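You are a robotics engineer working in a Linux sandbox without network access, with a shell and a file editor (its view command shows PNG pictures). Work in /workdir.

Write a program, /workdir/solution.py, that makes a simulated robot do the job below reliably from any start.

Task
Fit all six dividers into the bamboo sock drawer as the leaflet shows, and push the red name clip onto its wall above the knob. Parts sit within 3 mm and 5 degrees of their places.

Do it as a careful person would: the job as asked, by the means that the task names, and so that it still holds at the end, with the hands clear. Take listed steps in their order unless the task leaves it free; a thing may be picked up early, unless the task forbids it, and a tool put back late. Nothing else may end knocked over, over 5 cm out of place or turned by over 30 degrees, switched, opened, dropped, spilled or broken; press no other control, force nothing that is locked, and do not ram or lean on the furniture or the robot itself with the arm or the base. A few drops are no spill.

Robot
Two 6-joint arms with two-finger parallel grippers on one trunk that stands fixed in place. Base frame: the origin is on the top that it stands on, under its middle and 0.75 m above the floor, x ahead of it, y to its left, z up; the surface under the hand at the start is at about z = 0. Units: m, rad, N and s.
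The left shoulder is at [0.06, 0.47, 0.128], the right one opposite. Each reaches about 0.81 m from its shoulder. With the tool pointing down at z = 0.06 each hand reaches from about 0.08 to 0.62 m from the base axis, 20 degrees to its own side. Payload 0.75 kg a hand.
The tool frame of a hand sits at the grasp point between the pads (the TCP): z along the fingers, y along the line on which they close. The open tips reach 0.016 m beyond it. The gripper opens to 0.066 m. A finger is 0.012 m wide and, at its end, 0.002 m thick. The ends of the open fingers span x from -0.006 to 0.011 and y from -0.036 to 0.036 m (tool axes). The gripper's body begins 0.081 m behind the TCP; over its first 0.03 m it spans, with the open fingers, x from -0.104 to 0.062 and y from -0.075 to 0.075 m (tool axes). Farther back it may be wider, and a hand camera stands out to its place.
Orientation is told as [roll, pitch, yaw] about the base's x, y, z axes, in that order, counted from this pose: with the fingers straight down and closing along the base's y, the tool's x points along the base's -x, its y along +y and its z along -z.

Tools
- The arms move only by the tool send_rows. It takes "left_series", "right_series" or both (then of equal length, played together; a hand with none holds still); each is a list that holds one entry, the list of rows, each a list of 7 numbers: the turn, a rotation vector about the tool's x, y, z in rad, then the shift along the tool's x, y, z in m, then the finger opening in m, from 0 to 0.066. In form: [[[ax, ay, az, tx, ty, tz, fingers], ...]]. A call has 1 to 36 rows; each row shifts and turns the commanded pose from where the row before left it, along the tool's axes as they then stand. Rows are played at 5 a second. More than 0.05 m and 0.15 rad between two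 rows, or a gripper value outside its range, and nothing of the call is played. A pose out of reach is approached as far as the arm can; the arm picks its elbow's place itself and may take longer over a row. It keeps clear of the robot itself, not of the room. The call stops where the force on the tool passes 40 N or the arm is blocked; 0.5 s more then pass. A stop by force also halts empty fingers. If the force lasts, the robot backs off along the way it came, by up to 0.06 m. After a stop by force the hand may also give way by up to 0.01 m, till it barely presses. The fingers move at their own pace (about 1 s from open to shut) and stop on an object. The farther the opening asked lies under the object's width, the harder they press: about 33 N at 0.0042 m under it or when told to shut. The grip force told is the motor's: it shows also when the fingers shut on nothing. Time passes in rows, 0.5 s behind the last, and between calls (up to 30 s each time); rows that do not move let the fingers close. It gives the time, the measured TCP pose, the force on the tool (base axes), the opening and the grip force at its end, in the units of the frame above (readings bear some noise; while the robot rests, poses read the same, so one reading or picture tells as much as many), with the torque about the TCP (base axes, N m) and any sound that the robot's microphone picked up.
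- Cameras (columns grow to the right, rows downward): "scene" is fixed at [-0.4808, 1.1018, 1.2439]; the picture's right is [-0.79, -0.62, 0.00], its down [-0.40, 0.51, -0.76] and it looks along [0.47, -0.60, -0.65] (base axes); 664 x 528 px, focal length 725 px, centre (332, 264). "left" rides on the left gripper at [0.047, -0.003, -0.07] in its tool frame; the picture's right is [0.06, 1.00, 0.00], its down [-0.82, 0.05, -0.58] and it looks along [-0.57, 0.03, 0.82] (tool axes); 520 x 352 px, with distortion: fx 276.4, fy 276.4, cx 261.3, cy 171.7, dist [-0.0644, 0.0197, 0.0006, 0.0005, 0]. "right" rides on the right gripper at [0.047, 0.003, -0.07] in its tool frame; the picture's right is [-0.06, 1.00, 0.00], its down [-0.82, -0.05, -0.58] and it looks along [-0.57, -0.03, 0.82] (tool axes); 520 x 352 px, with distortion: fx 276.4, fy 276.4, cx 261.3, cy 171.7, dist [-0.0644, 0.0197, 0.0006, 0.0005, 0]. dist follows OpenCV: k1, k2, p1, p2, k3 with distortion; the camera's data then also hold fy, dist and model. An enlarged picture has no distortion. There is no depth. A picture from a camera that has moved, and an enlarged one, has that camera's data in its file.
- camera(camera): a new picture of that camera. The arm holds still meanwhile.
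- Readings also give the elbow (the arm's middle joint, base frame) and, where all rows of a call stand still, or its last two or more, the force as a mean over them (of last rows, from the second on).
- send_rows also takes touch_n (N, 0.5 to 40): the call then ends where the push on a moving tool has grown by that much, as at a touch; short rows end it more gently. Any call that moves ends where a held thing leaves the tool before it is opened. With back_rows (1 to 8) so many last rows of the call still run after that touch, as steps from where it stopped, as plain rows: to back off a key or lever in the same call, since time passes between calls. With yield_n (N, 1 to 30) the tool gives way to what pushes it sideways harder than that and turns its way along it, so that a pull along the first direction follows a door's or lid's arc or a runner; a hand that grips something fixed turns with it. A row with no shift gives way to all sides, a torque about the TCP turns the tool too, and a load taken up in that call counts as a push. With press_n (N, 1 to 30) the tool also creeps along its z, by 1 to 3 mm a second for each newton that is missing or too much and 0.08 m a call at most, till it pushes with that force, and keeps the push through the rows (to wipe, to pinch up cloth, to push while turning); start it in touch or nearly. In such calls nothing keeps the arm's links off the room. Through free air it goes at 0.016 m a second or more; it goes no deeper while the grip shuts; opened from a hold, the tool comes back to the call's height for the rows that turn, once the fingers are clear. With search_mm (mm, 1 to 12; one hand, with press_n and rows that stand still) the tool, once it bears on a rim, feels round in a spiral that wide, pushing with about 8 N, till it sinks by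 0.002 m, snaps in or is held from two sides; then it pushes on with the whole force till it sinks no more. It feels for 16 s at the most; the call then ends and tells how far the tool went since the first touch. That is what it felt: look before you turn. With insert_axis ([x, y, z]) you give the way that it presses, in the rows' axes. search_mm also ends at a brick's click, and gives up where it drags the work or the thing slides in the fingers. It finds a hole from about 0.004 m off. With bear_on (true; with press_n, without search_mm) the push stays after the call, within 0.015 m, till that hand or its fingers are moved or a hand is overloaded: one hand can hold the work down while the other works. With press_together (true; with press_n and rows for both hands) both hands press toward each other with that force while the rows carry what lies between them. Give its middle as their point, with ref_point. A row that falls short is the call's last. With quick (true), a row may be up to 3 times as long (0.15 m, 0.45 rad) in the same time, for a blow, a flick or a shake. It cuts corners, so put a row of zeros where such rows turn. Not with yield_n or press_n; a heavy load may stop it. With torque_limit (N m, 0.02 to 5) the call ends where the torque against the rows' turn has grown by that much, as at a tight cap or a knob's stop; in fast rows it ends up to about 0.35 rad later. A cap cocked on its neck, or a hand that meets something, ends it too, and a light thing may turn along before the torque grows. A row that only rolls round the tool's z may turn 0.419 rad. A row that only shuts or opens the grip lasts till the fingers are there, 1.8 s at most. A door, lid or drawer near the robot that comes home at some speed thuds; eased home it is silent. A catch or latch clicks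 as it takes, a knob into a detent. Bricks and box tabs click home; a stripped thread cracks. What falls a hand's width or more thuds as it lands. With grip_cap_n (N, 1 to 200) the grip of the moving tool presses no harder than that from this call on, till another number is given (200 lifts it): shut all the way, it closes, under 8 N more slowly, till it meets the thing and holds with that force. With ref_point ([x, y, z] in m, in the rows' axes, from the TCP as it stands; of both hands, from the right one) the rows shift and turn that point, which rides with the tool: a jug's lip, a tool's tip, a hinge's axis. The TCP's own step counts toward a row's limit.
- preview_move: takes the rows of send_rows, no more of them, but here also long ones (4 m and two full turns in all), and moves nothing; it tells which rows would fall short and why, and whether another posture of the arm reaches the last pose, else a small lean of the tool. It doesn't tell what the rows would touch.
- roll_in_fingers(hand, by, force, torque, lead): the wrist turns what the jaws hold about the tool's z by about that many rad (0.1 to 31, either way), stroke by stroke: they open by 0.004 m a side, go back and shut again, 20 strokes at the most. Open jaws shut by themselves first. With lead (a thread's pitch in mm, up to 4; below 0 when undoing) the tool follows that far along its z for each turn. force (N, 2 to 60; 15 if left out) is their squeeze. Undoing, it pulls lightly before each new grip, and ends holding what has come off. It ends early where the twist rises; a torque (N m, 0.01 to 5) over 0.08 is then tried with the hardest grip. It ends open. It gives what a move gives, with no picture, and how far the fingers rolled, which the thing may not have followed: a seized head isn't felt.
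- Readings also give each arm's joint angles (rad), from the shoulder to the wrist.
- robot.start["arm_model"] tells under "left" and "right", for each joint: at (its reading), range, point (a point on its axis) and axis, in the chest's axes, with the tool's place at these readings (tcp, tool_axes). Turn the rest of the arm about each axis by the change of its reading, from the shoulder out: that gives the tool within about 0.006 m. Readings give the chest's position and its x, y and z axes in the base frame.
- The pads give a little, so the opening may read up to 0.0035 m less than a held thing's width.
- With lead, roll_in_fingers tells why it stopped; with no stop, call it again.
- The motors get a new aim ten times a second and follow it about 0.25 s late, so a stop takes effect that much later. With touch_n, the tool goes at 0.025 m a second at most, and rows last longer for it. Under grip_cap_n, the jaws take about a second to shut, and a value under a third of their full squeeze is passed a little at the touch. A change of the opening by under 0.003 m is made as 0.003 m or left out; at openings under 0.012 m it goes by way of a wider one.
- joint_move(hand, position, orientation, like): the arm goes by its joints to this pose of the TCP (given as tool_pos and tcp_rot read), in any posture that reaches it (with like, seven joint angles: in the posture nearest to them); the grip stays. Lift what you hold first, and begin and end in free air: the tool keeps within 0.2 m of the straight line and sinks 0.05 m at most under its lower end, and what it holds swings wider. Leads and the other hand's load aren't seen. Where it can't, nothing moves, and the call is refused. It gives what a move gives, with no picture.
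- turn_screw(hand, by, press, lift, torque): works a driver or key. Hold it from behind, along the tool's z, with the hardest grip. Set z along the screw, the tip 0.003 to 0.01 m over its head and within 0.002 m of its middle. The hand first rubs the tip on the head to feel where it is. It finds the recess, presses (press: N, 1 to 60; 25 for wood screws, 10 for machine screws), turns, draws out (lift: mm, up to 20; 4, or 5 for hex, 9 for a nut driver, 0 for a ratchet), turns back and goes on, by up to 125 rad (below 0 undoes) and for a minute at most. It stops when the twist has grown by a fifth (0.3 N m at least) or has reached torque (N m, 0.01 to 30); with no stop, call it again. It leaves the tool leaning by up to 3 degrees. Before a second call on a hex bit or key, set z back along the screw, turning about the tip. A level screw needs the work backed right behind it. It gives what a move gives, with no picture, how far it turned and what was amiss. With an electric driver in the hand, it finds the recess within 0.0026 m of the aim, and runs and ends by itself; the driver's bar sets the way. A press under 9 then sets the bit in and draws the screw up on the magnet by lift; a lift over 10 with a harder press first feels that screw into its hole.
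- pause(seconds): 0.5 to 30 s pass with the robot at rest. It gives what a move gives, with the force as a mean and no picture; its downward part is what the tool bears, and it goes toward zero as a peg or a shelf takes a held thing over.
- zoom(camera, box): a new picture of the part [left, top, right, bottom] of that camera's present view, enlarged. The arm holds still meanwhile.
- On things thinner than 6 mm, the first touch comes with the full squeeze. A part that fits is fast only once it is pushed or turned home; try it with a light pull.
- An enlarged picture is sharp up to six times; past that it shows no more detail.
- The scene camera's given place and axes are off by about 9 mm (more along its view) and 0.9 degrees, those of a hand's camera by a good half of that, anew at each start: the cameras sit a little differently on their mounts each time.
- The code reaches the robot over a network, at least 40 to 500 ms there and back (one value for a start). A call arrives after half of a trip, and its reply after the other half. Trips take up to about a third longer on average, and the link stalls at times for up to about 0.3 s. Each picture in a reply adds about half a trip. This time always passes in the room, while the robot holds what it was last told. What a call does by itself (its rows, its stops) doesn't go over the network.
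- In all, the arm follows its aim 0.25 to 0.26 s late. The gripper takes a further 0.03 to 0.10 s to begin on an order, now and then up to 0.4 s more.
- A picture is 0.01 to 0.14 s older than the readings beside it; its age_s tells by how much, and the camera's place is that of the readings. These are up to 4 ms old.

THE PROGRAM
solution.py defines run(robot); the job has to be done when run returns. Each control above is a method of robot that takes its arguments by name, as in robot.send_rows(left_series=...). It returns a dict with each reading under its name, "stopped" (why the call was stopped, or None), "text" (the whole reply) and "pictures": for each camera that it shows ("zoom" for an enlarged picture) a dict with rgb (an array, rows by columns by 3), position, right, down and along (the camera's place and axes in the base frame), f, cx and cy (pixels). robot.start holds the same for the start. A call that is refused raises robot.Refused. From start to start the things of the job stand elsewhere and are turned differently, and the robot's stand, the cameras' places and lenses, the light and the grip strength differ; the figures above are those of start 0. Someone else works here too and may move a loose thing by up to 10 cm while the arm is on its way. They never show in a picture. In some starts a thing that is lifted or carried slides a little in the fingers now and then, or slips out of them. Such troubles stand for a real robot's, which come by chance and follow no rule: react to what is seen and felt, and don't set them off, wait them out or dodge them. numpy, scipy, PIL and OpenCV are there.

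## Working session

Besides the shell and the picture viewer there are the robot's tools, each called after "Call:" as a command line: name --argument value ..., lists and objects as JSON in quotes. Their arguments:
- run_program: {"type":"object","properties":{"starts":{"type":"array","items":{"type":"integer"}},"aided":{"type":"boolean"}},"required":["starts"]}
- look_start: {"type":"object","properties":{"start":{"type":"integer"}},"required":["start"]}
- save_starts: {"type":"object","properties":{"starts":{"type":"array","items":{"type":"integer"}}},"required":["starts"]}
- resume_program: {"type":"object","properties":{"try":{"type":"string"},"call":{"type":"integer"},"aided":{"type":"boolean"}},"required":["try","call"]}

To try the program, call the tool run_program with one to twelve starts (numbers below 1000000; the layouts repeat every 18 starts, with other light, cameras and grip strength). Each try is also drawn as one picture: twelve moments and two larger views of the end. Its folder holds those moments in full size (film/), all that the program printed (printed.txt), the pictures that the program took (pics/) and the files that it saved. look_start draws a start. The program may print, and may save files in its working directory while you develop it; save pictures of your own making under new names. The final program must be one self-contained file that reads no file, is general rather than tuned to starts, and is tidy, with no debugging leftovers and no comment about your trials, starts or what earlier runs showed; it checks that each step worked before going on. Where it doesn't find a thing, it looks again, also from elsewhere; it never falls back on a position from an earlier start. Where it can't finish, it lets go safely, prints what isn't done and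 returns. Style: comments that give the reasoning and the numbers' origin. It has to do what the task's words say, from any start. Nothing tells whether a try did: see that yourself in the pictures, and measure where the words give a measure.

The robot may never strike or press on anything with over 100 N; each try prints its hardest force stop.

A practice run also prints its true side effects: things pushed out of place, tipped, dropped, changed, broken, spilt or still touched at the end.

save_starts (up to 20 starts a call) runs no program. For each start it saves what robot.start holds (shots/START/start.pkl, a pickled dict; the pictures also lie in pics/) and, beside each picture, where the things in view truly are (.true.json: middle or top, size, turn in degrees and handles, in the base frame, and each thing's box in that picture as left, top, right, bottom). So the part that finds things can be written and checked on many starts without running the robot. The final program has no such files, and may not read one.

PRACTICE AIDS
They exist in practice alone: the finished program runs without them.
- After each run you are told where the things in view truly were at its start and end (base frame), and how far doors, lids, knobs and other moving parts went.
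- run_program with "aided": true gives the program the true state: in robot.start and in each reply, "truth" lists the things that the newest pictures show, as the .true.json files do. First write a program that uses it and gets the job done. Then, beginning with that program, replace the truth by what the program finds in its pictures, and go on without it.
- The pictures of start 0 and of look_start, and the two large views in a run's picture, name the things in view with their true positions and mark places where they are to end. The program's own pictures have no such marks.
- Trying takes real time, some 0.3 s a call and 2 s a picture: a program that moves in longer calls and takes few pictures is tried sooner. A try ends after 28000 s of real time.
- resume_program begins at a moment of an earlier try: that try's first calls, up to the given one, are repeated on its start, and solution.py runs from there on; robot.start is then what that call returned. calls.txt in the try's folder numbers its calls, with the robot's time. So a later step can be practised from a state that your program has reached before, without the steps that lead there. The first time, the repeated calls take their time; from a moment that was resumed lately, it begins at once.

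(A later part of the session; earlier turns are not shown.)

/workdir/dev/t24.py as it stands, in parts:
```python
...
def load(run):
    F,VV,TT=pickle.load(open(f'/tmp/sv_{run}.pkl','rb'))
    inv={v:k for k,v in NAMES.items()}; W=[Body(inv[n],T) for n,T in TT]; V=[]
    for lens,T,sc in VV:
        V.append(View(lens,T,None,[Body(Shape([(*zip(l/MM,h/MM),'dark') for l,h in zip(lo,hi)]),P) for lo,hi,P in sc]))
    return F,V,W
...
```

View /tmp/endclip2.png

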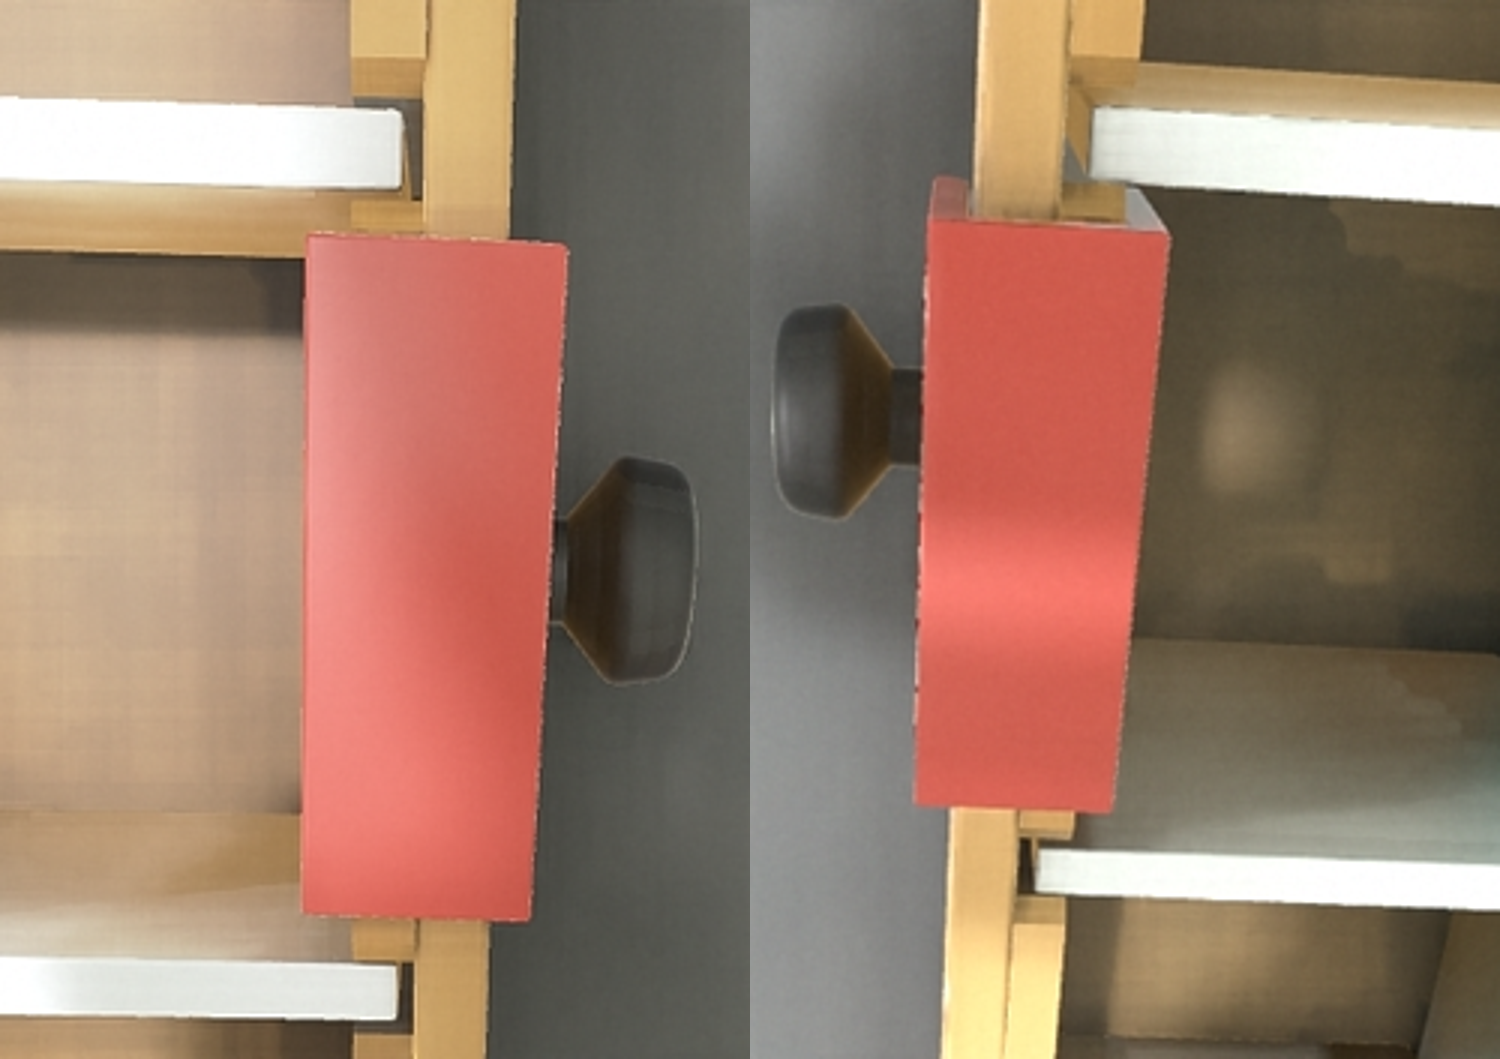

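Call:
run_program --starts '[126,127,128,129,130,131]'

```text
start 126: the program ran to its end; ended at 1241 s after 580 calls; force stops 0; side effects: none; picture: runs/027_start126/film.png
truly, at the start (base frame, m): bamboo sock drawer middle [0.397, 0.11, 0.045], turned -90.0 degrees; long divider middle [0.392, 0.39, 0.038], turned 0.0 degrees; long divider middle [0.392, 0.335, 0.038], turned 0.0 degrees; short divider middle [0.352, -0.115, 0.038], turned 0.0 degrees; short divider middle [0.352, -0.16, 0.038], turned 0.0 degrees; short divider middle [0.352, -0.205, 0.038], turned 0.0 degrees; short divider middle [0.352, -0.25, 0.038], turned 0.0 degrees; red name clip middle [0.433, 0.49, 0.022], turned -99.0 degrees; grey work board middle [0.392, 0.11, 0.01], turned -90.0 degrees; sock drawer leaflet middle [0.704, 0.11, 0.133], turned -90.0 degrees; base tier left door middle [0.325, 0.581, 0.121], turned to 0.0 degrees (shut 0.0, open 150.0)
truly, at the end (base frame, m): bamboo sock drawer middle [0.397, 0.11, 0.045], turned -90.0 degrees; long divider middle [0.374, 0.11, 0.05], turned 90.0 degrees; long divider middle [0.438, 0.11, 0.05], turned -90.0 degrees; short divider middle [0.406, 0.203, 0.05], turned 180.0 degrees; short divider middle [0.407, 0.141, 0.05], turned 0.0 degrees; short divider middle [0.407, 0.079, 0.05], turned 0.0 degrees; short divider middle [0.406, 0.016, 0.05], turned 0.0 degrees; red name clip middle [0.307, 0.11, 0.071], turned -90.0 degrees; base tier left door middle [0.325, 0.581, 0.121], turned to 0.0 degrees (shut 0.0, open 150.0); sponge middle [0.26, -0.57, 0.016]; base tier door frame middle [0.434, 0.581, 0.096], turned to 90.0 degrees (shut 0.0, open 90.0); grey work board middle [0.392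, 0.11, 0.01], turned -90.0 degrees; base tier right door middle [0.543, 0.58, 0.121], turned to 0.0 degrees (shut 0.0, open 150.0)
truly, parts that move: base tier left door turns from 0 (shut) to 150 (open) degrees: 0 at the start, 0 to 0 on the way, 0 at the end; base tier door frame turns from 0 (shut) to 90 (open) degrees: 90 at the start, 90 to 90 on the way, 90 at the end; base tier right door turns from 0 (shut) to 150 (open) degrees: 0 at the start, 0 to 0 on the way, 0 at the end; base tier left side panel turns from 0 (shut) to 90 (open) degrees: 90 at the start, 90 to 90 on the way, 90 at the end; base tier right side panel turns from 0 (shut) to 90 (open) degrees: 90 at the start, 90 to 90 on the way, 90 at the end
short divider: it slipped out of the right hand

start 127: the program ran to its end; ended at 1074 s after 581 calls; force stops 1, the hardest at 40 N; side effects: none; picture: runs/027_start127/film.png
truly, at the start (base frame, m): bamboo sock drawer middle [0.355, 0.091, 0.045], turned -149.0 degrees; long divider middle [0.392, 0.39, 0.038], turned 0.0 degrees; long divider middle [0.392, 0.335, 0.038], turned 0.0 degrees; short divider middle [0.352, -0.115, 0.038], turned 0.0 degrees; short divider middle [0.352, -0.16, 0.038], turned 0.0 degrees; short divider middle [0.352, -0.205, 0.038], turned 0.0 degrees; short divider middle [0.352, -0.25, 0.038], turned 0.0 degrees; red name clip middle [0.361, 0.453, 0.022], turned 120.0 degrees; grey work board middle [0.392, 0.11, 0.01], turned -90.0 degrees; base tier left door middle [0.324, 0.585, 0.121], turned to 0.0 degrees (shut 0.0, open 150.0); sock drawer leaflet middle [0.709, 0.126, 0.133], turned -91.0 degrees
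truly, at the end (base frame, m): bamboo sock drawer middle [0.355, 0.091, 0.045], turned -149.0 degrees; long divider middle [0.377, 0.054, 0.05], turned 31.0 degrees; long divider middle [0.344, 0.109, 0.05], turned -149.0 degrees; short divider middle [0.44, 0.13, 0.05], turned -59.0 degrees; short divider middle [0.387, 0.098, 0.05], turned -59.0 degrees; short divider middle [0.333, 0.066, 0.05], turned -59.0 degrees; short divider middle [0.281, 0.035, 0.05], turned 121.0 degrees; red name clip middle [0.309, 0.168, 0.071], turned 31.0 degrees; base tier left door middle [0.324, 0.585, 0.121], turned to 0.0 degrees (shut 0.0, open 150.0); sponge middle [0.26, -0.57, 0.016]; grey work board middle [0.392, 0.11, 0.01], turned -90.0 degrees; base tier door frame middle [0.433, 0.586, 0.096], turned to 90.0 degrees (shut 0.0, open 90.0); base tier right door middle [0.542, 0.585, 0.121], turned to 0.0 degrees (shut 0.0, open 150.0)
truly, parts that move: base tier left door turns from 0 (shut) to 150 (open) degrees: 0 at the start, 0 to 0 on the way, 0 at the end; base tier door frame turns from 0 (shut) to 90 (open) degrees: 90 at the start, 90 to 90 on the way, 90 at the end; base tier right door turns from 0 (shut) to 150 (open) degrees: 0 at the start, 0 to 0 on the way, 0 at the end; base tier left side panel turns from 0 (shut) to 90 (open) degrees: 90 at the start, 90 to 90 on the way, 90 at the end
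short divider: there is no free way for the right arm
short divider: there is no free way for the right arm
short divider: stopped in row 7 (right hand): the force on the tool passed its limit at 40 N (the readings are from after the stop); the commanded pose is now the measured one

start 128: the program ran to its end; ended at 824 s after 492 calls; force stops 0; side effects: none; picture: runs/027_start128/film.png
truly, at the start (base frame, m): bamboo sock drawer middle [0.364, 0.107, 0.045], turned -109.0 degrees; long divider middle [0.392, 0.39, 0.038], turned 0.0 degrees; long divider middle [0.392, 0.335, 0.038], turned 0.0 degrees; short divider middle [0.352, -0.115, 0.038], turned 0.0 degrees; short divider middle [0.352, -0.16, 0.038], turned 0.0 degrees; short divider middle [0.352, -0.205, 0.038], turned 0.0 degrees; short divider middle [0.352, -0.25, 0.038], turned 0.0 degrees; red name clip middle [0.468, 0.482, 0.022], turned 160.0 degrees; grey work board middle [0.392, 0.11, 0.01], turned -90.0 degrees; sock drawer leaflet middle [0.704, 0.11, 0.133], turned -90.0 degrees
truly, at the end (base frame, m): bamboo sock drawer middle [0.364, 0.107, 0.045], turned -109.0 degrees; long divider middle [0.403, 0.093, 0.05], turned -109.0 degrees; long divider middle [0.343, 0.115, 0.05], turned 71.0 degrees; short divider middle [0.404, 0.192, 0.05], turned -20.0 degrees; short divider middle [0.383, 0.133, 0.05], turned -19.0 degrees; short divider middle [0.362, 0.075, 0.05], turned 161.0 degrees; short divider middle [0.343, 0.017, 0.05], turned 161.0 degrees; red name clip middle [0.279, 0.137, 0.071], turned 70.0 degrees; base tier left door middle [0.331, 0.587, 0.121], turned to 0.0 degrees (shut 0.0, open 150.0); sponge middle [0.26, -0.57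, 0.016]; grey work board middle [0.392, 0.11, 0.01], turned -90.0 degrees; base tier door frame middle [0.44, 0.587, 0.096], turned to 90.0 degrees (shut 0.0, open 90.0); base tier right door middle [0.549, 0.587, 0.121], turned to 0.0 degrees (shut 0.0, open 150.0)
truly, parts that move: spray bottle trigger turns from 0 (shut) to 20 (open) degrees: -0 at the start, -0 to -0 on the way, -0 at the end; base tier door frame turns from 0 (shut) to 90 (open) degrees: 90 at the start, 90 to 90 on the way, 90 at the end; base tier left door turns from 0 (shut) to 150 (open) degrees: 0 at the start, 0 to 0 on the way, 0 at the end; base tier right door turns from 0 (shut) to 150 (open) degrees: 0 at the start, 0 to 0 on the way, 0 at the end; base tier left side panel turns from 0 (shut) to 90 (open) degrees: 90 at the start, 90 to 90 on the way, 90 at the end; base tier right side panel turns from 0 (shut) to 90 (open) degrees: 90 at the start, 90 to 90 on the way, 90 at the end

start 129: the program ran to its end; ended at 965 s after 461 calls; force stops 0; side effects: none; picture: runs/027_start129/film.png
truly, at the start (base frame, m): bamboo sock drawer middle [0.371, 0.121, 0.045], turned -7.0 degrees; long divider middle [0.392, 0.39, 0.038], turned 0.0 degrees; long divider middle [0.392, 0.335, 0.038], turned 0.0 degrees; short divider middle [0.352, -0.115, 0.038], turned 0.0 degrees; short divider middle [0.352, -0.16, 0.038], turned 0.0 degrees; short divider middle [0.352, -0.205, 0.038], turned 0.0 degrees; short divider middle [0.352, -0.25, 0.038], turned 0.0 degrees; red name clip middle [0.356, 0.455, 0.022], turned -102.0 degrees; grey work board middle [0.392, 0.11, 0.01], turned -90.0 degrees; sock drawer leaflet middle [0.711, 0.136, 0.133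], turned -92.0 degrees; base tier front snap bead middle [0.38, 0.58, 0.217], slid to 0.0 (shut 0.0, open 0.004); base tier left door middle [0.271, 0.576, 0.121], turned to 0.0 degrees (shut 0.0, open 150.0)
truly, at the end (base frame, m): bamboo sock drawer middle [0.371, 0.121, 0.045], turned -7.0 degrees; long divider middle [0.368, 0.1, 0.05], turned -7.0 degrees; long divider middle [0.376, 0.163, 0.05], turned 173.0 degrees; short divider middle [0.281, 0.143, 0.05], turned 83.0 degrees; short divider middle [0.342, 0.136, 0.05], turned -97.0 degrees; short divider middle [0.404, 0.128, 0.05], turned -97.0 degrees; short divider middle [0.465, 0.12, 0.05], turned -97.0 degrees; red name clip middle [0.359, 0.032, 0.071], turned -8.0 degrees; base tier left door middle [0.271, 0.576, 0.121], turned to 0.0 degrees (shut 0.0, open 150.0); base tier front snap bead middle [0.38, 0.58, 0.217], slid to 0.0 (shut 0.0, open 0.004); base tier door frame middle [0.38, 0.577, 0.096], turned to 90.0 degrees (shut 0.0, open 90.0); sponge middle [0.26, -0.57, 0.016]; grey work board middle [0.392, 0.11, 0.01], turned -90.0 degrees; base tier right door middle [0.489, 0.578, 0.121], turned to 0.0 degrees (shut 0.0, open 150.0)
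truly, parts that move: base tier front snap bead slides from 0 (shut) to 4 (open) mm: 0 at the start, 0 to 0 on the way, 0 at the end; base tier left door turns from 0 (shut) to 150 (open) degrees: 0 at the start, 0 to 0 on the way, 0 at the end; base tier right door turns from 0 (shut) to 150 (open) degrees: 0 at the start, 0 to 0 on the way, 0 at the end; base tier door frame turns from 0 (shut) to 90 (open) degrees: 90 at the start, 90 to 90 on the way, 90 at the end; base tier left side panel turns from 0 (shut) to 90 (open) degrees: 90 at the start, 90 to 90 on the way, 90 at the end; base tier right side panel turns from 0 (shut) to 90 (open) degrees: 90 at the start, 90 to 90 on the way, 90 at the end

start 130: the program ran to its end; ended at 731 s after 433 calls; force stops 0; side effects: none; picture: runs/027_start130/film.png
truly, at the start (base frame, m): bamboo sock drawer middle [0.353, 0.159, 0.045], turned 164.0 degrees; long divider middle [0.392, 0.39, 0.038], turned 0.0 degrees; long divider middle [0.392, 0.335, 0.038], turned 0.0 degrees; short divider middle [0.352, -0.115, 0.038], turned 0.0 degrees; short divider middle [0.352, -0.16, 0.038], turned 0.0 degrees; short divider middle [0.352, -0.205, 0.038], turned 0.0 degrees; short divider middle [0.352, -0.25, 0.038], turned 0.0 degrees; red name clip middle [0.415, 0.49, 0.022], turned -55.0 degrees; grey work board middle [0.392, 0.11, 0.01], turned -90.0 degrees; base tier front snap bead middle [0.44, 0.589, 0.217], slid to 0.0 (shut 0.0, open 0.004); base tier left door middle [0.331, 0.587, 0.121], turned to 0.0 degrees (shut 0.0, open 150.0); base tier door frame middle [0.44, 0.587, 0.096], turned to 90.0 degrees (shut 0.0, open 90.0); base tier right door middle [0.549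, 0.587, 0.121], turned to 0.0 degrees (shut 0.0, open 150.0); sock drawer leaflet middle [0.714, 0.103, 0.133], turned -90.0 degrees
truly, at the end (base frame, m): bamboo sock drawer middle [0.353, 0.159, 0.045], turned 164.0 degrees; long divider middle [0.358, 0.179, 0.05], turned 164.0 degrees; long divider middle [0.341, 0.118, 0.05], turned -16.0 degrees; short divider middle [0.26, 0.175, 0.05], turned -106.0 degrees; short divider middle [0.32, 0.157, 0.05], turned 74.0 degrees; short divider middle [0.379, 0.14, 0.05], turned 74.0 degrees; short divider middle [0.439, 0.122, 0.05], turned -106.0 degrees; red name clip middle [0.377, 0.244, 0.071], turned 164.0 degrees; base tier left door middle [0.331, 0.587, 0.121], turned to 0.0 degrees (shut 0.0, open 150.0); sponge middle [0.26, -0.57, 0.016]; base tier front snap bead middle [0.44, 0.589, 0.217], slid to 0.0 (shut 0.0, open 0.004); grey work board middle [0.392, 0.11, 0.01], turned -90.0 degrees; base tier door frame middle [0.44, 0.587, 0.096], turned to 90.0 degrees (shut 0.0, open 90.0); base tier right door middle [0.549, 0.587, 0.121], turned to 0.0 degrees (shut 0.0, open 150.0)
truly, parts that move: base tier front snap bead slides from 0 (shut) to 4 (open) mm: 0 at the start, 0 to 0 on the way, 0 at the end; base tier left door turns from 0 (shut) to 150 (open) degrees: 0 at the start, 0 to 0 on the way, 0 at the end; base tier door frame turns from 0 (shut) to 90 (open) degrees: 90 at the start, 90 to 90 on the way, 90 at the end; base tier right door turns from 0 (shut) to 150 (open) degrees: 0 at the start, 0 to 0 on the way, 0 at the end; base tier left side panel turns from 0 (shut) to 90 (open) degrees: 90 at the start, 90 to 90 on the way, 90 at the end
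name clip: the name clip is not where it should be

start 131: the program ran to its end; ended at 849 s after 432 calls; force stops 0; side effects: none; picture: runs/027_start131/film.png
truly, at the start (base frame, m): bamboo sock drawer middle [0.413, 0.15, 0.045], turned -81.0 degrees; long divider middle [0.392, 0.44, 0.038], turned 0.0 degrees; long divider middle [0.392, 0.385, 0.038], turned 0.0 degrees; short divider middle [0.352, -0.065, 0.038], turned 0.0 degrees; short divider middle [0.352, -0.11, 0.038], turned 0.0 degrees; short divider middle [0.352, -0.155, 0.038], turned 0.0 degrees; short divider middle [0.352, -0.2, 0.038], turned 0.0 degrees; red name clip middle [0.426, 0.476, 0.022], turned -13.0 degrees; grey work board middle [0.392, 0.16, 0.01], turned -90.0 degrees; sock drawer leaflet middle [0.711, 0.183, 0.133], turned -91.0 degrees
truly, at the end (base frame, m): bamboo sock drawer middle [0.413, 0.15, 0.045], turned -81.0 degrees; long divider middle [0.391, 0.147, 0.05], turned -81.0 degrees; long divider middle [0.454, 0.157, 0.05], turned 99.0 degrees; short divider middle [0.407, 0.244, 0.05], turned -171.0 degrees; short divider middle [0.417, 0.183, 0.05], turned 9.0 degrees; short divider middle [0.427, 0.121, 0.05], turned -170.0 degrees; short divider middle [0.438, 0.061, 0.05], turned 10.0 degrees; red name clip middle [0.325, 0.136, 0.071], turned -81.0 degrees; sponge middle [0.26, -0.52, 0.016]; base tier left door middle [0.314, 0.632, 0.121], turned to 0.0 degrees (shut 0.0, open 150.0); grey work board middle [0.392, 0.16, 0.01], turned -90.0 degrees; base tier door frame middle [0.423, 0.631, 0.096], turned to 90.0 degrees (shut 0.0, open 90.0); base tier right door middle [0.532, 0.629, 0.121], turned to 0.0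 degrees (shut 0.0, open 150.0)
truly, parts that move: spray bottle trigger turns from 0 (shut) to 20 (open) degrees: -0 at the start, -0 to -0 on the way, -0 at the end; base tier front snap bead slides from 0 (shut) to 4 (open) mm: 0 at the start, 0 to 0 on the way, 0 at the end; base tier left door turns from 0 (shut) to 150 (open) degrees: 0 at the start, 0 to 0 on the way, 0 at the end; base tier door frame turns from 0 (shut) to 90 (open) degrees: 90 at the start, 90 to 90 on the way, 90 at the end; base tier right door turns from 0 (shut) to 150 (open) degrees: 0 at the start, 0 to 0 on the way, 0 at the end; base tier left side panel turns from 0 (shut) to 90 (open) degrees: 90 at the start, 90 to 90 on the way, 90 at the end; base tier right side panel turns from 0 (shut) to 90 (open) degrees: 90 at the start, 90 to 90 on the way, 90 at the end
```

```bash
cd /workdir && python3 - <<'E'
import numpy as np, json
# clip offset from the close-ups: groove edges on the rim (55.8 mm apart) against the clip's top (3 mm higher)
for s,f,x0,off,g,c in ((119,'runs/026_start119/pics/468_zoom.json',70,0,((385,201),(385,960)),((385,236),(385,916))),
                       (123,'runs/026_start123/pics/556_zoom.json',110,750,((1095,184),(1047,838)),((1093,227),(1049,809)))):
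    j=json.load(open(f)); R=np.array([j['right'],j['down'],j['along']]).T
    out=[]
    for tilt in (-5,0,5):
        a=np.radians(tilt); Rt=R@np.array([[1,0,0],[0,np.cos(a),-np.sin(a)],[0,np.sin(a),np.cos(a)]])
        def ray(p):
            u,v=(p[0]-off)/3+x0,p[1]/3; r=Rt@[(u-j['cx'])/j['f'],(v-j['cy'])/j['f'],1]; return r[:2]/-r[2]
        G=np.array([ray(p) for p in g]); h=55.8/np.linalg.norm(G[1]-G[0]); G*=h
        C=np.array([ray(p) for p in c])*(h-3); d=(G[1]-G[0])/55.8
        out.append('len %.1f off %.1f'%((C[1]-C[0])@d,(C.mean(0)-G.mean(0))@d))
    print(s,out)
D={126:((.397,.11,-90),[(.374,.11,90),(.438,.11,-90)],[(.406,.203,180),(.407,.141,0),(.407,.079,0),(.406,.016,0)],(.307,.11,-90)),
127:((.355,.091,-149),[(.377,.054,31),(.344,.109,-149)],[(.44,.13,-59),(.387,.098,-59),(.333,.066,-59),(.281,.035,121)],(.309,.168,31)),
128:((.364,.107,-109),[(.403,.093,-109),(.343,.115,71)],[(.404,.192,-20),(.383,.133,-19),(.362,.075,161),(.343,.017,161)],(.279,.137,70)),
129:((.371,.121,-7),[(.368,.1,-7),(.376,.163,173)],[(.281,.143,83),(.342,.136,-97),(.404,.128,-97),(.465,.12,-97)],(.359,.032,-8)),
130:((.353,.159,164),[(.358,.179,164),(.341,.118,-16)],[(.26,.175,-106),(.32,.157,74),(.379,.14,74),(.439,.122,-106)],(.377,.244,164)),
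131:((.413,.15,-81),[(.391,.147,-81),(.454,.157,99)],[(.407,.244,-171),(.417,.183,9),(.427,.121,-170),(.438,.061,10)],(.325,.136,-81))}
for s,(d,L,S,c) in D.items():
    a=np.radians(d[2]); R=np.array([[np.cos(a),np.sin(a)],[-np.sin(a),np.cos(a)]])
    loc=lambda p:R@(np.array(p[:2])-d[:2])*1000-(0,10)
    e=lambda p,pl:min(np.linalg.norm(loc(p)-q) for q in pl)
    print(s,'long',[round(e(p,[(0,-32),(0,32)]),1) for p in L],'short',[round(e(p,[(x,0) for x in(-93,-31,31,93)]),1) for p in S],'clip',round(e(c,[(0,-99.5)]),1),'worst turn',max(abs((p[2]-d[2]+45)%90-45) for p in L+S+[c]))
E
cat runs/027_start*/printed.txt; cat runs/026_start*/printed.txt; cmp solution.py runs/027_start131/solution.py && cmp solution.py runs/026_start114/solution.py && echo identical; grep -n -i "truth\|open(\|pickle\|imwrite\|\.save\|start [0-9]\|trial\|debug" solution.py
```

```text
119 ['len 48.7 off -1.4', 'len 48.8 off -1.0', 'len 48.8 off -0.6']
123 ['len 48.6 off -1.5', 'len 48.7 off -1.1', 'len 48.7 off -0.7']
126 long [np.float64(1.0), np.float64(1.0)] short [np.float64(1.0), np.float64(0.0), np.float64(0.0), np.float64(1.4)] clip 0.5 worst turn 0
127 long [np.float64(1.1), np.float64(0.9)] short [np.float64(0.4), np.float64(0.5), np.float64(0.7), np.float64(0.7)] clip 0.3 worst turn 0
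128 long [np.float64(0.8), np.float64(0.9)] short [np.float64(0.4), np.float64(0.6), np.float64(1.5), np.float64(1.2)] clip 0.9 worst turn 1
129 long [np.float64(0.9), np.float64(0.3)] short [np.float64(1.3), np.float64(1.4), np.float64(1.3), np.float64(0.6)] clip 1.1 worst turn 1
130 long [np.float64(1.6), np.float64(0.8)] short [np.float64(0.8), np.float64(1.0), np.float64(1.3), np.float64(1.9)] clip 1.2 worst turn 0
131 long [np.float64(0.5), np.float64(0.6)] short [np.float64(1.4), np.float64(1.3), np.float64(0.7), np.float64(1.4)] clip 0.4 worst turn 1
short divider: it slipped out of the right hand
short divider: there is no free way for the right arm
short divider: there is no free way for the right arm
short divider: stopped in row 7 (right hand): the force on the tool passed its limit at 40 N (the readings are from after the stop); the commanded pose is now the measured one
name clip: the name clip is not where it should be
long divider: it slipped out of the left hand
short divider: stopped in row 7 (right hand): the force on the tool passed its limit at 43 N (the readings are from after the stop); the commanded pose is now the measured one
identical
```

View /workdir/runs/027_start126/film.png

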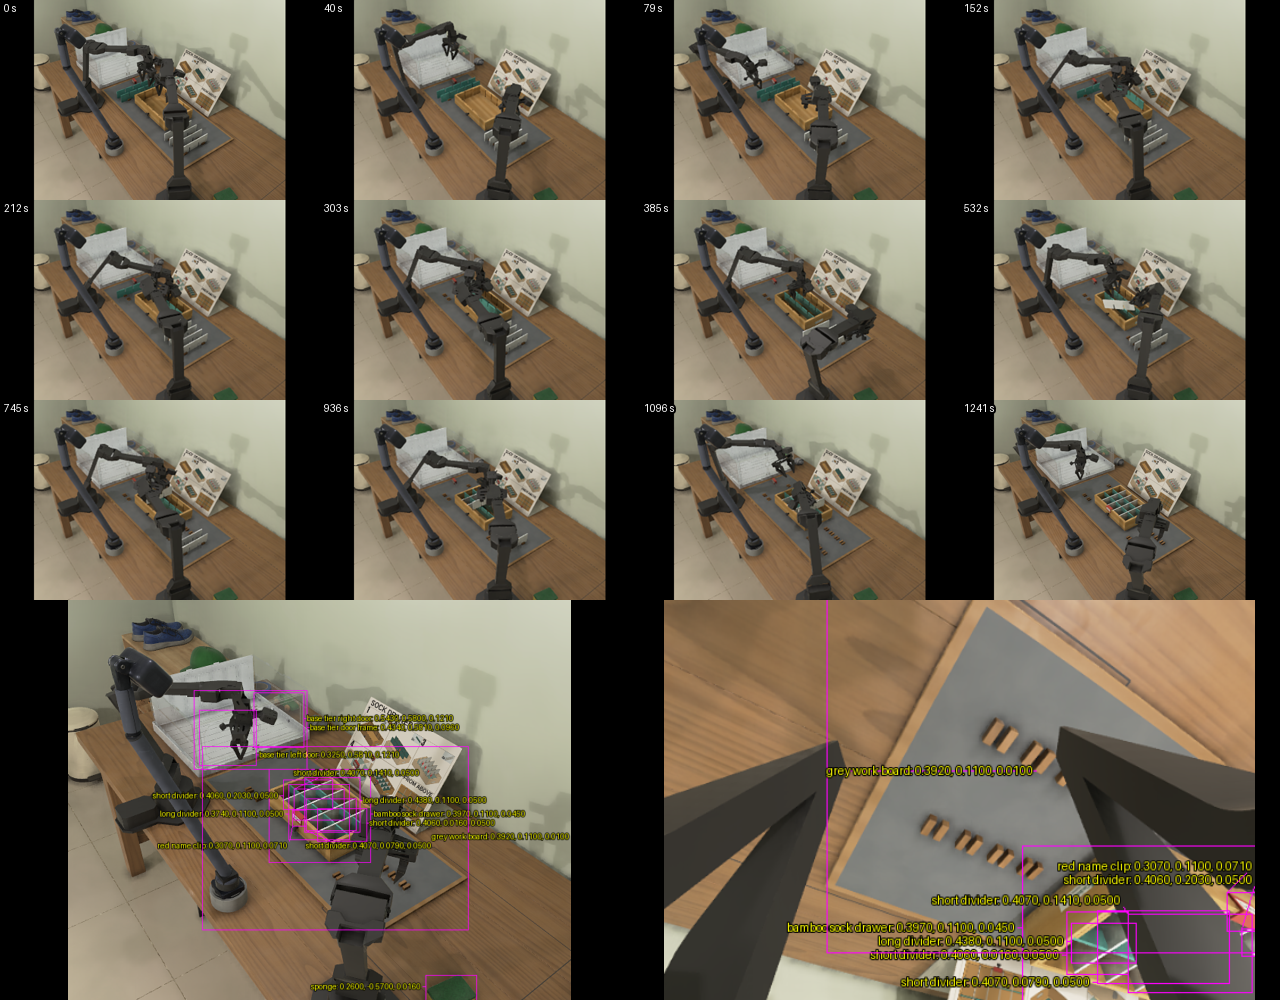

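View /workdir/runs/027_start127/film.png

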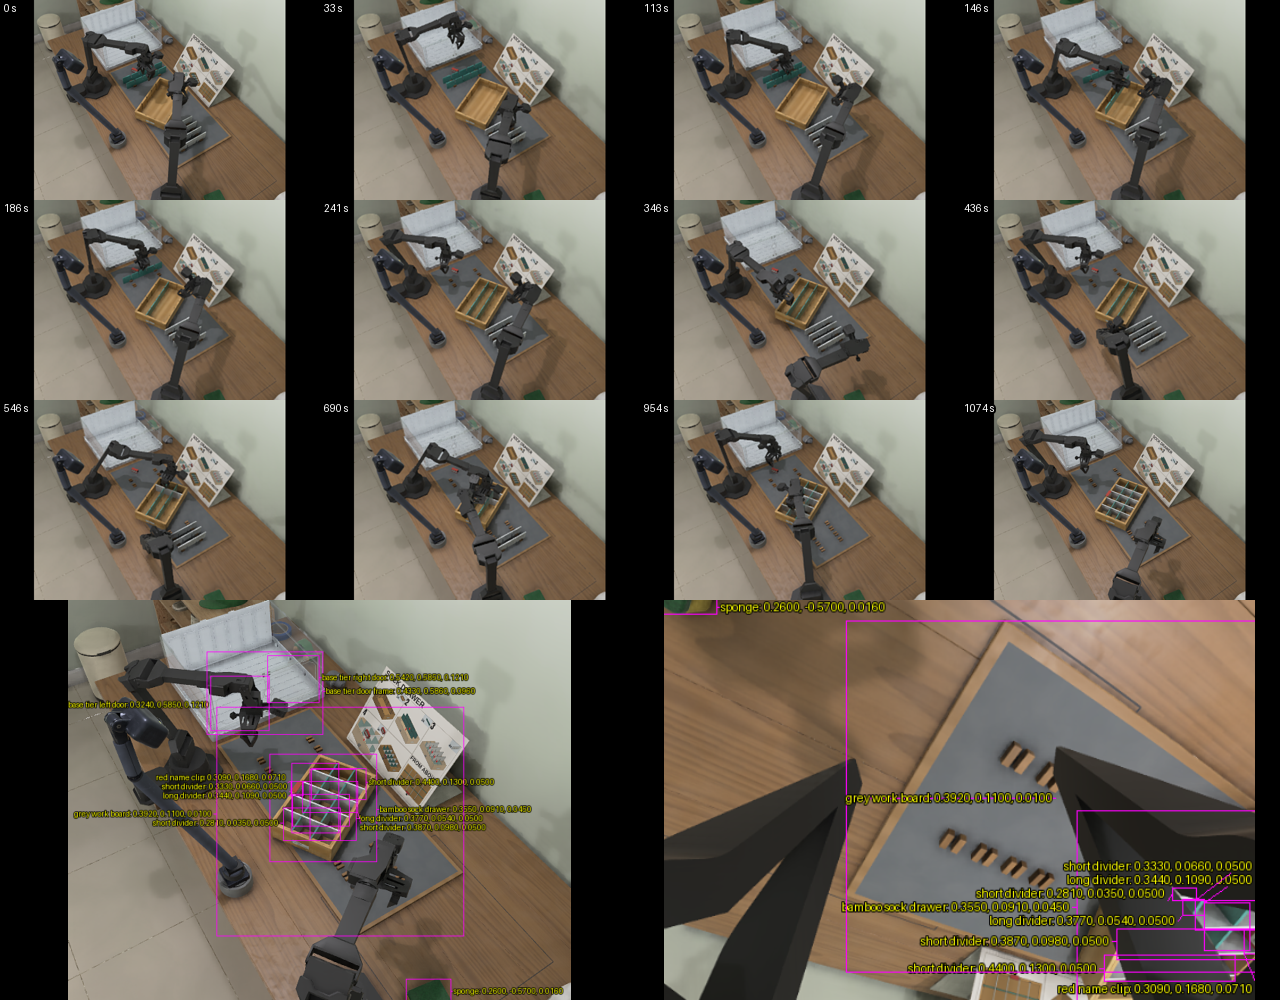

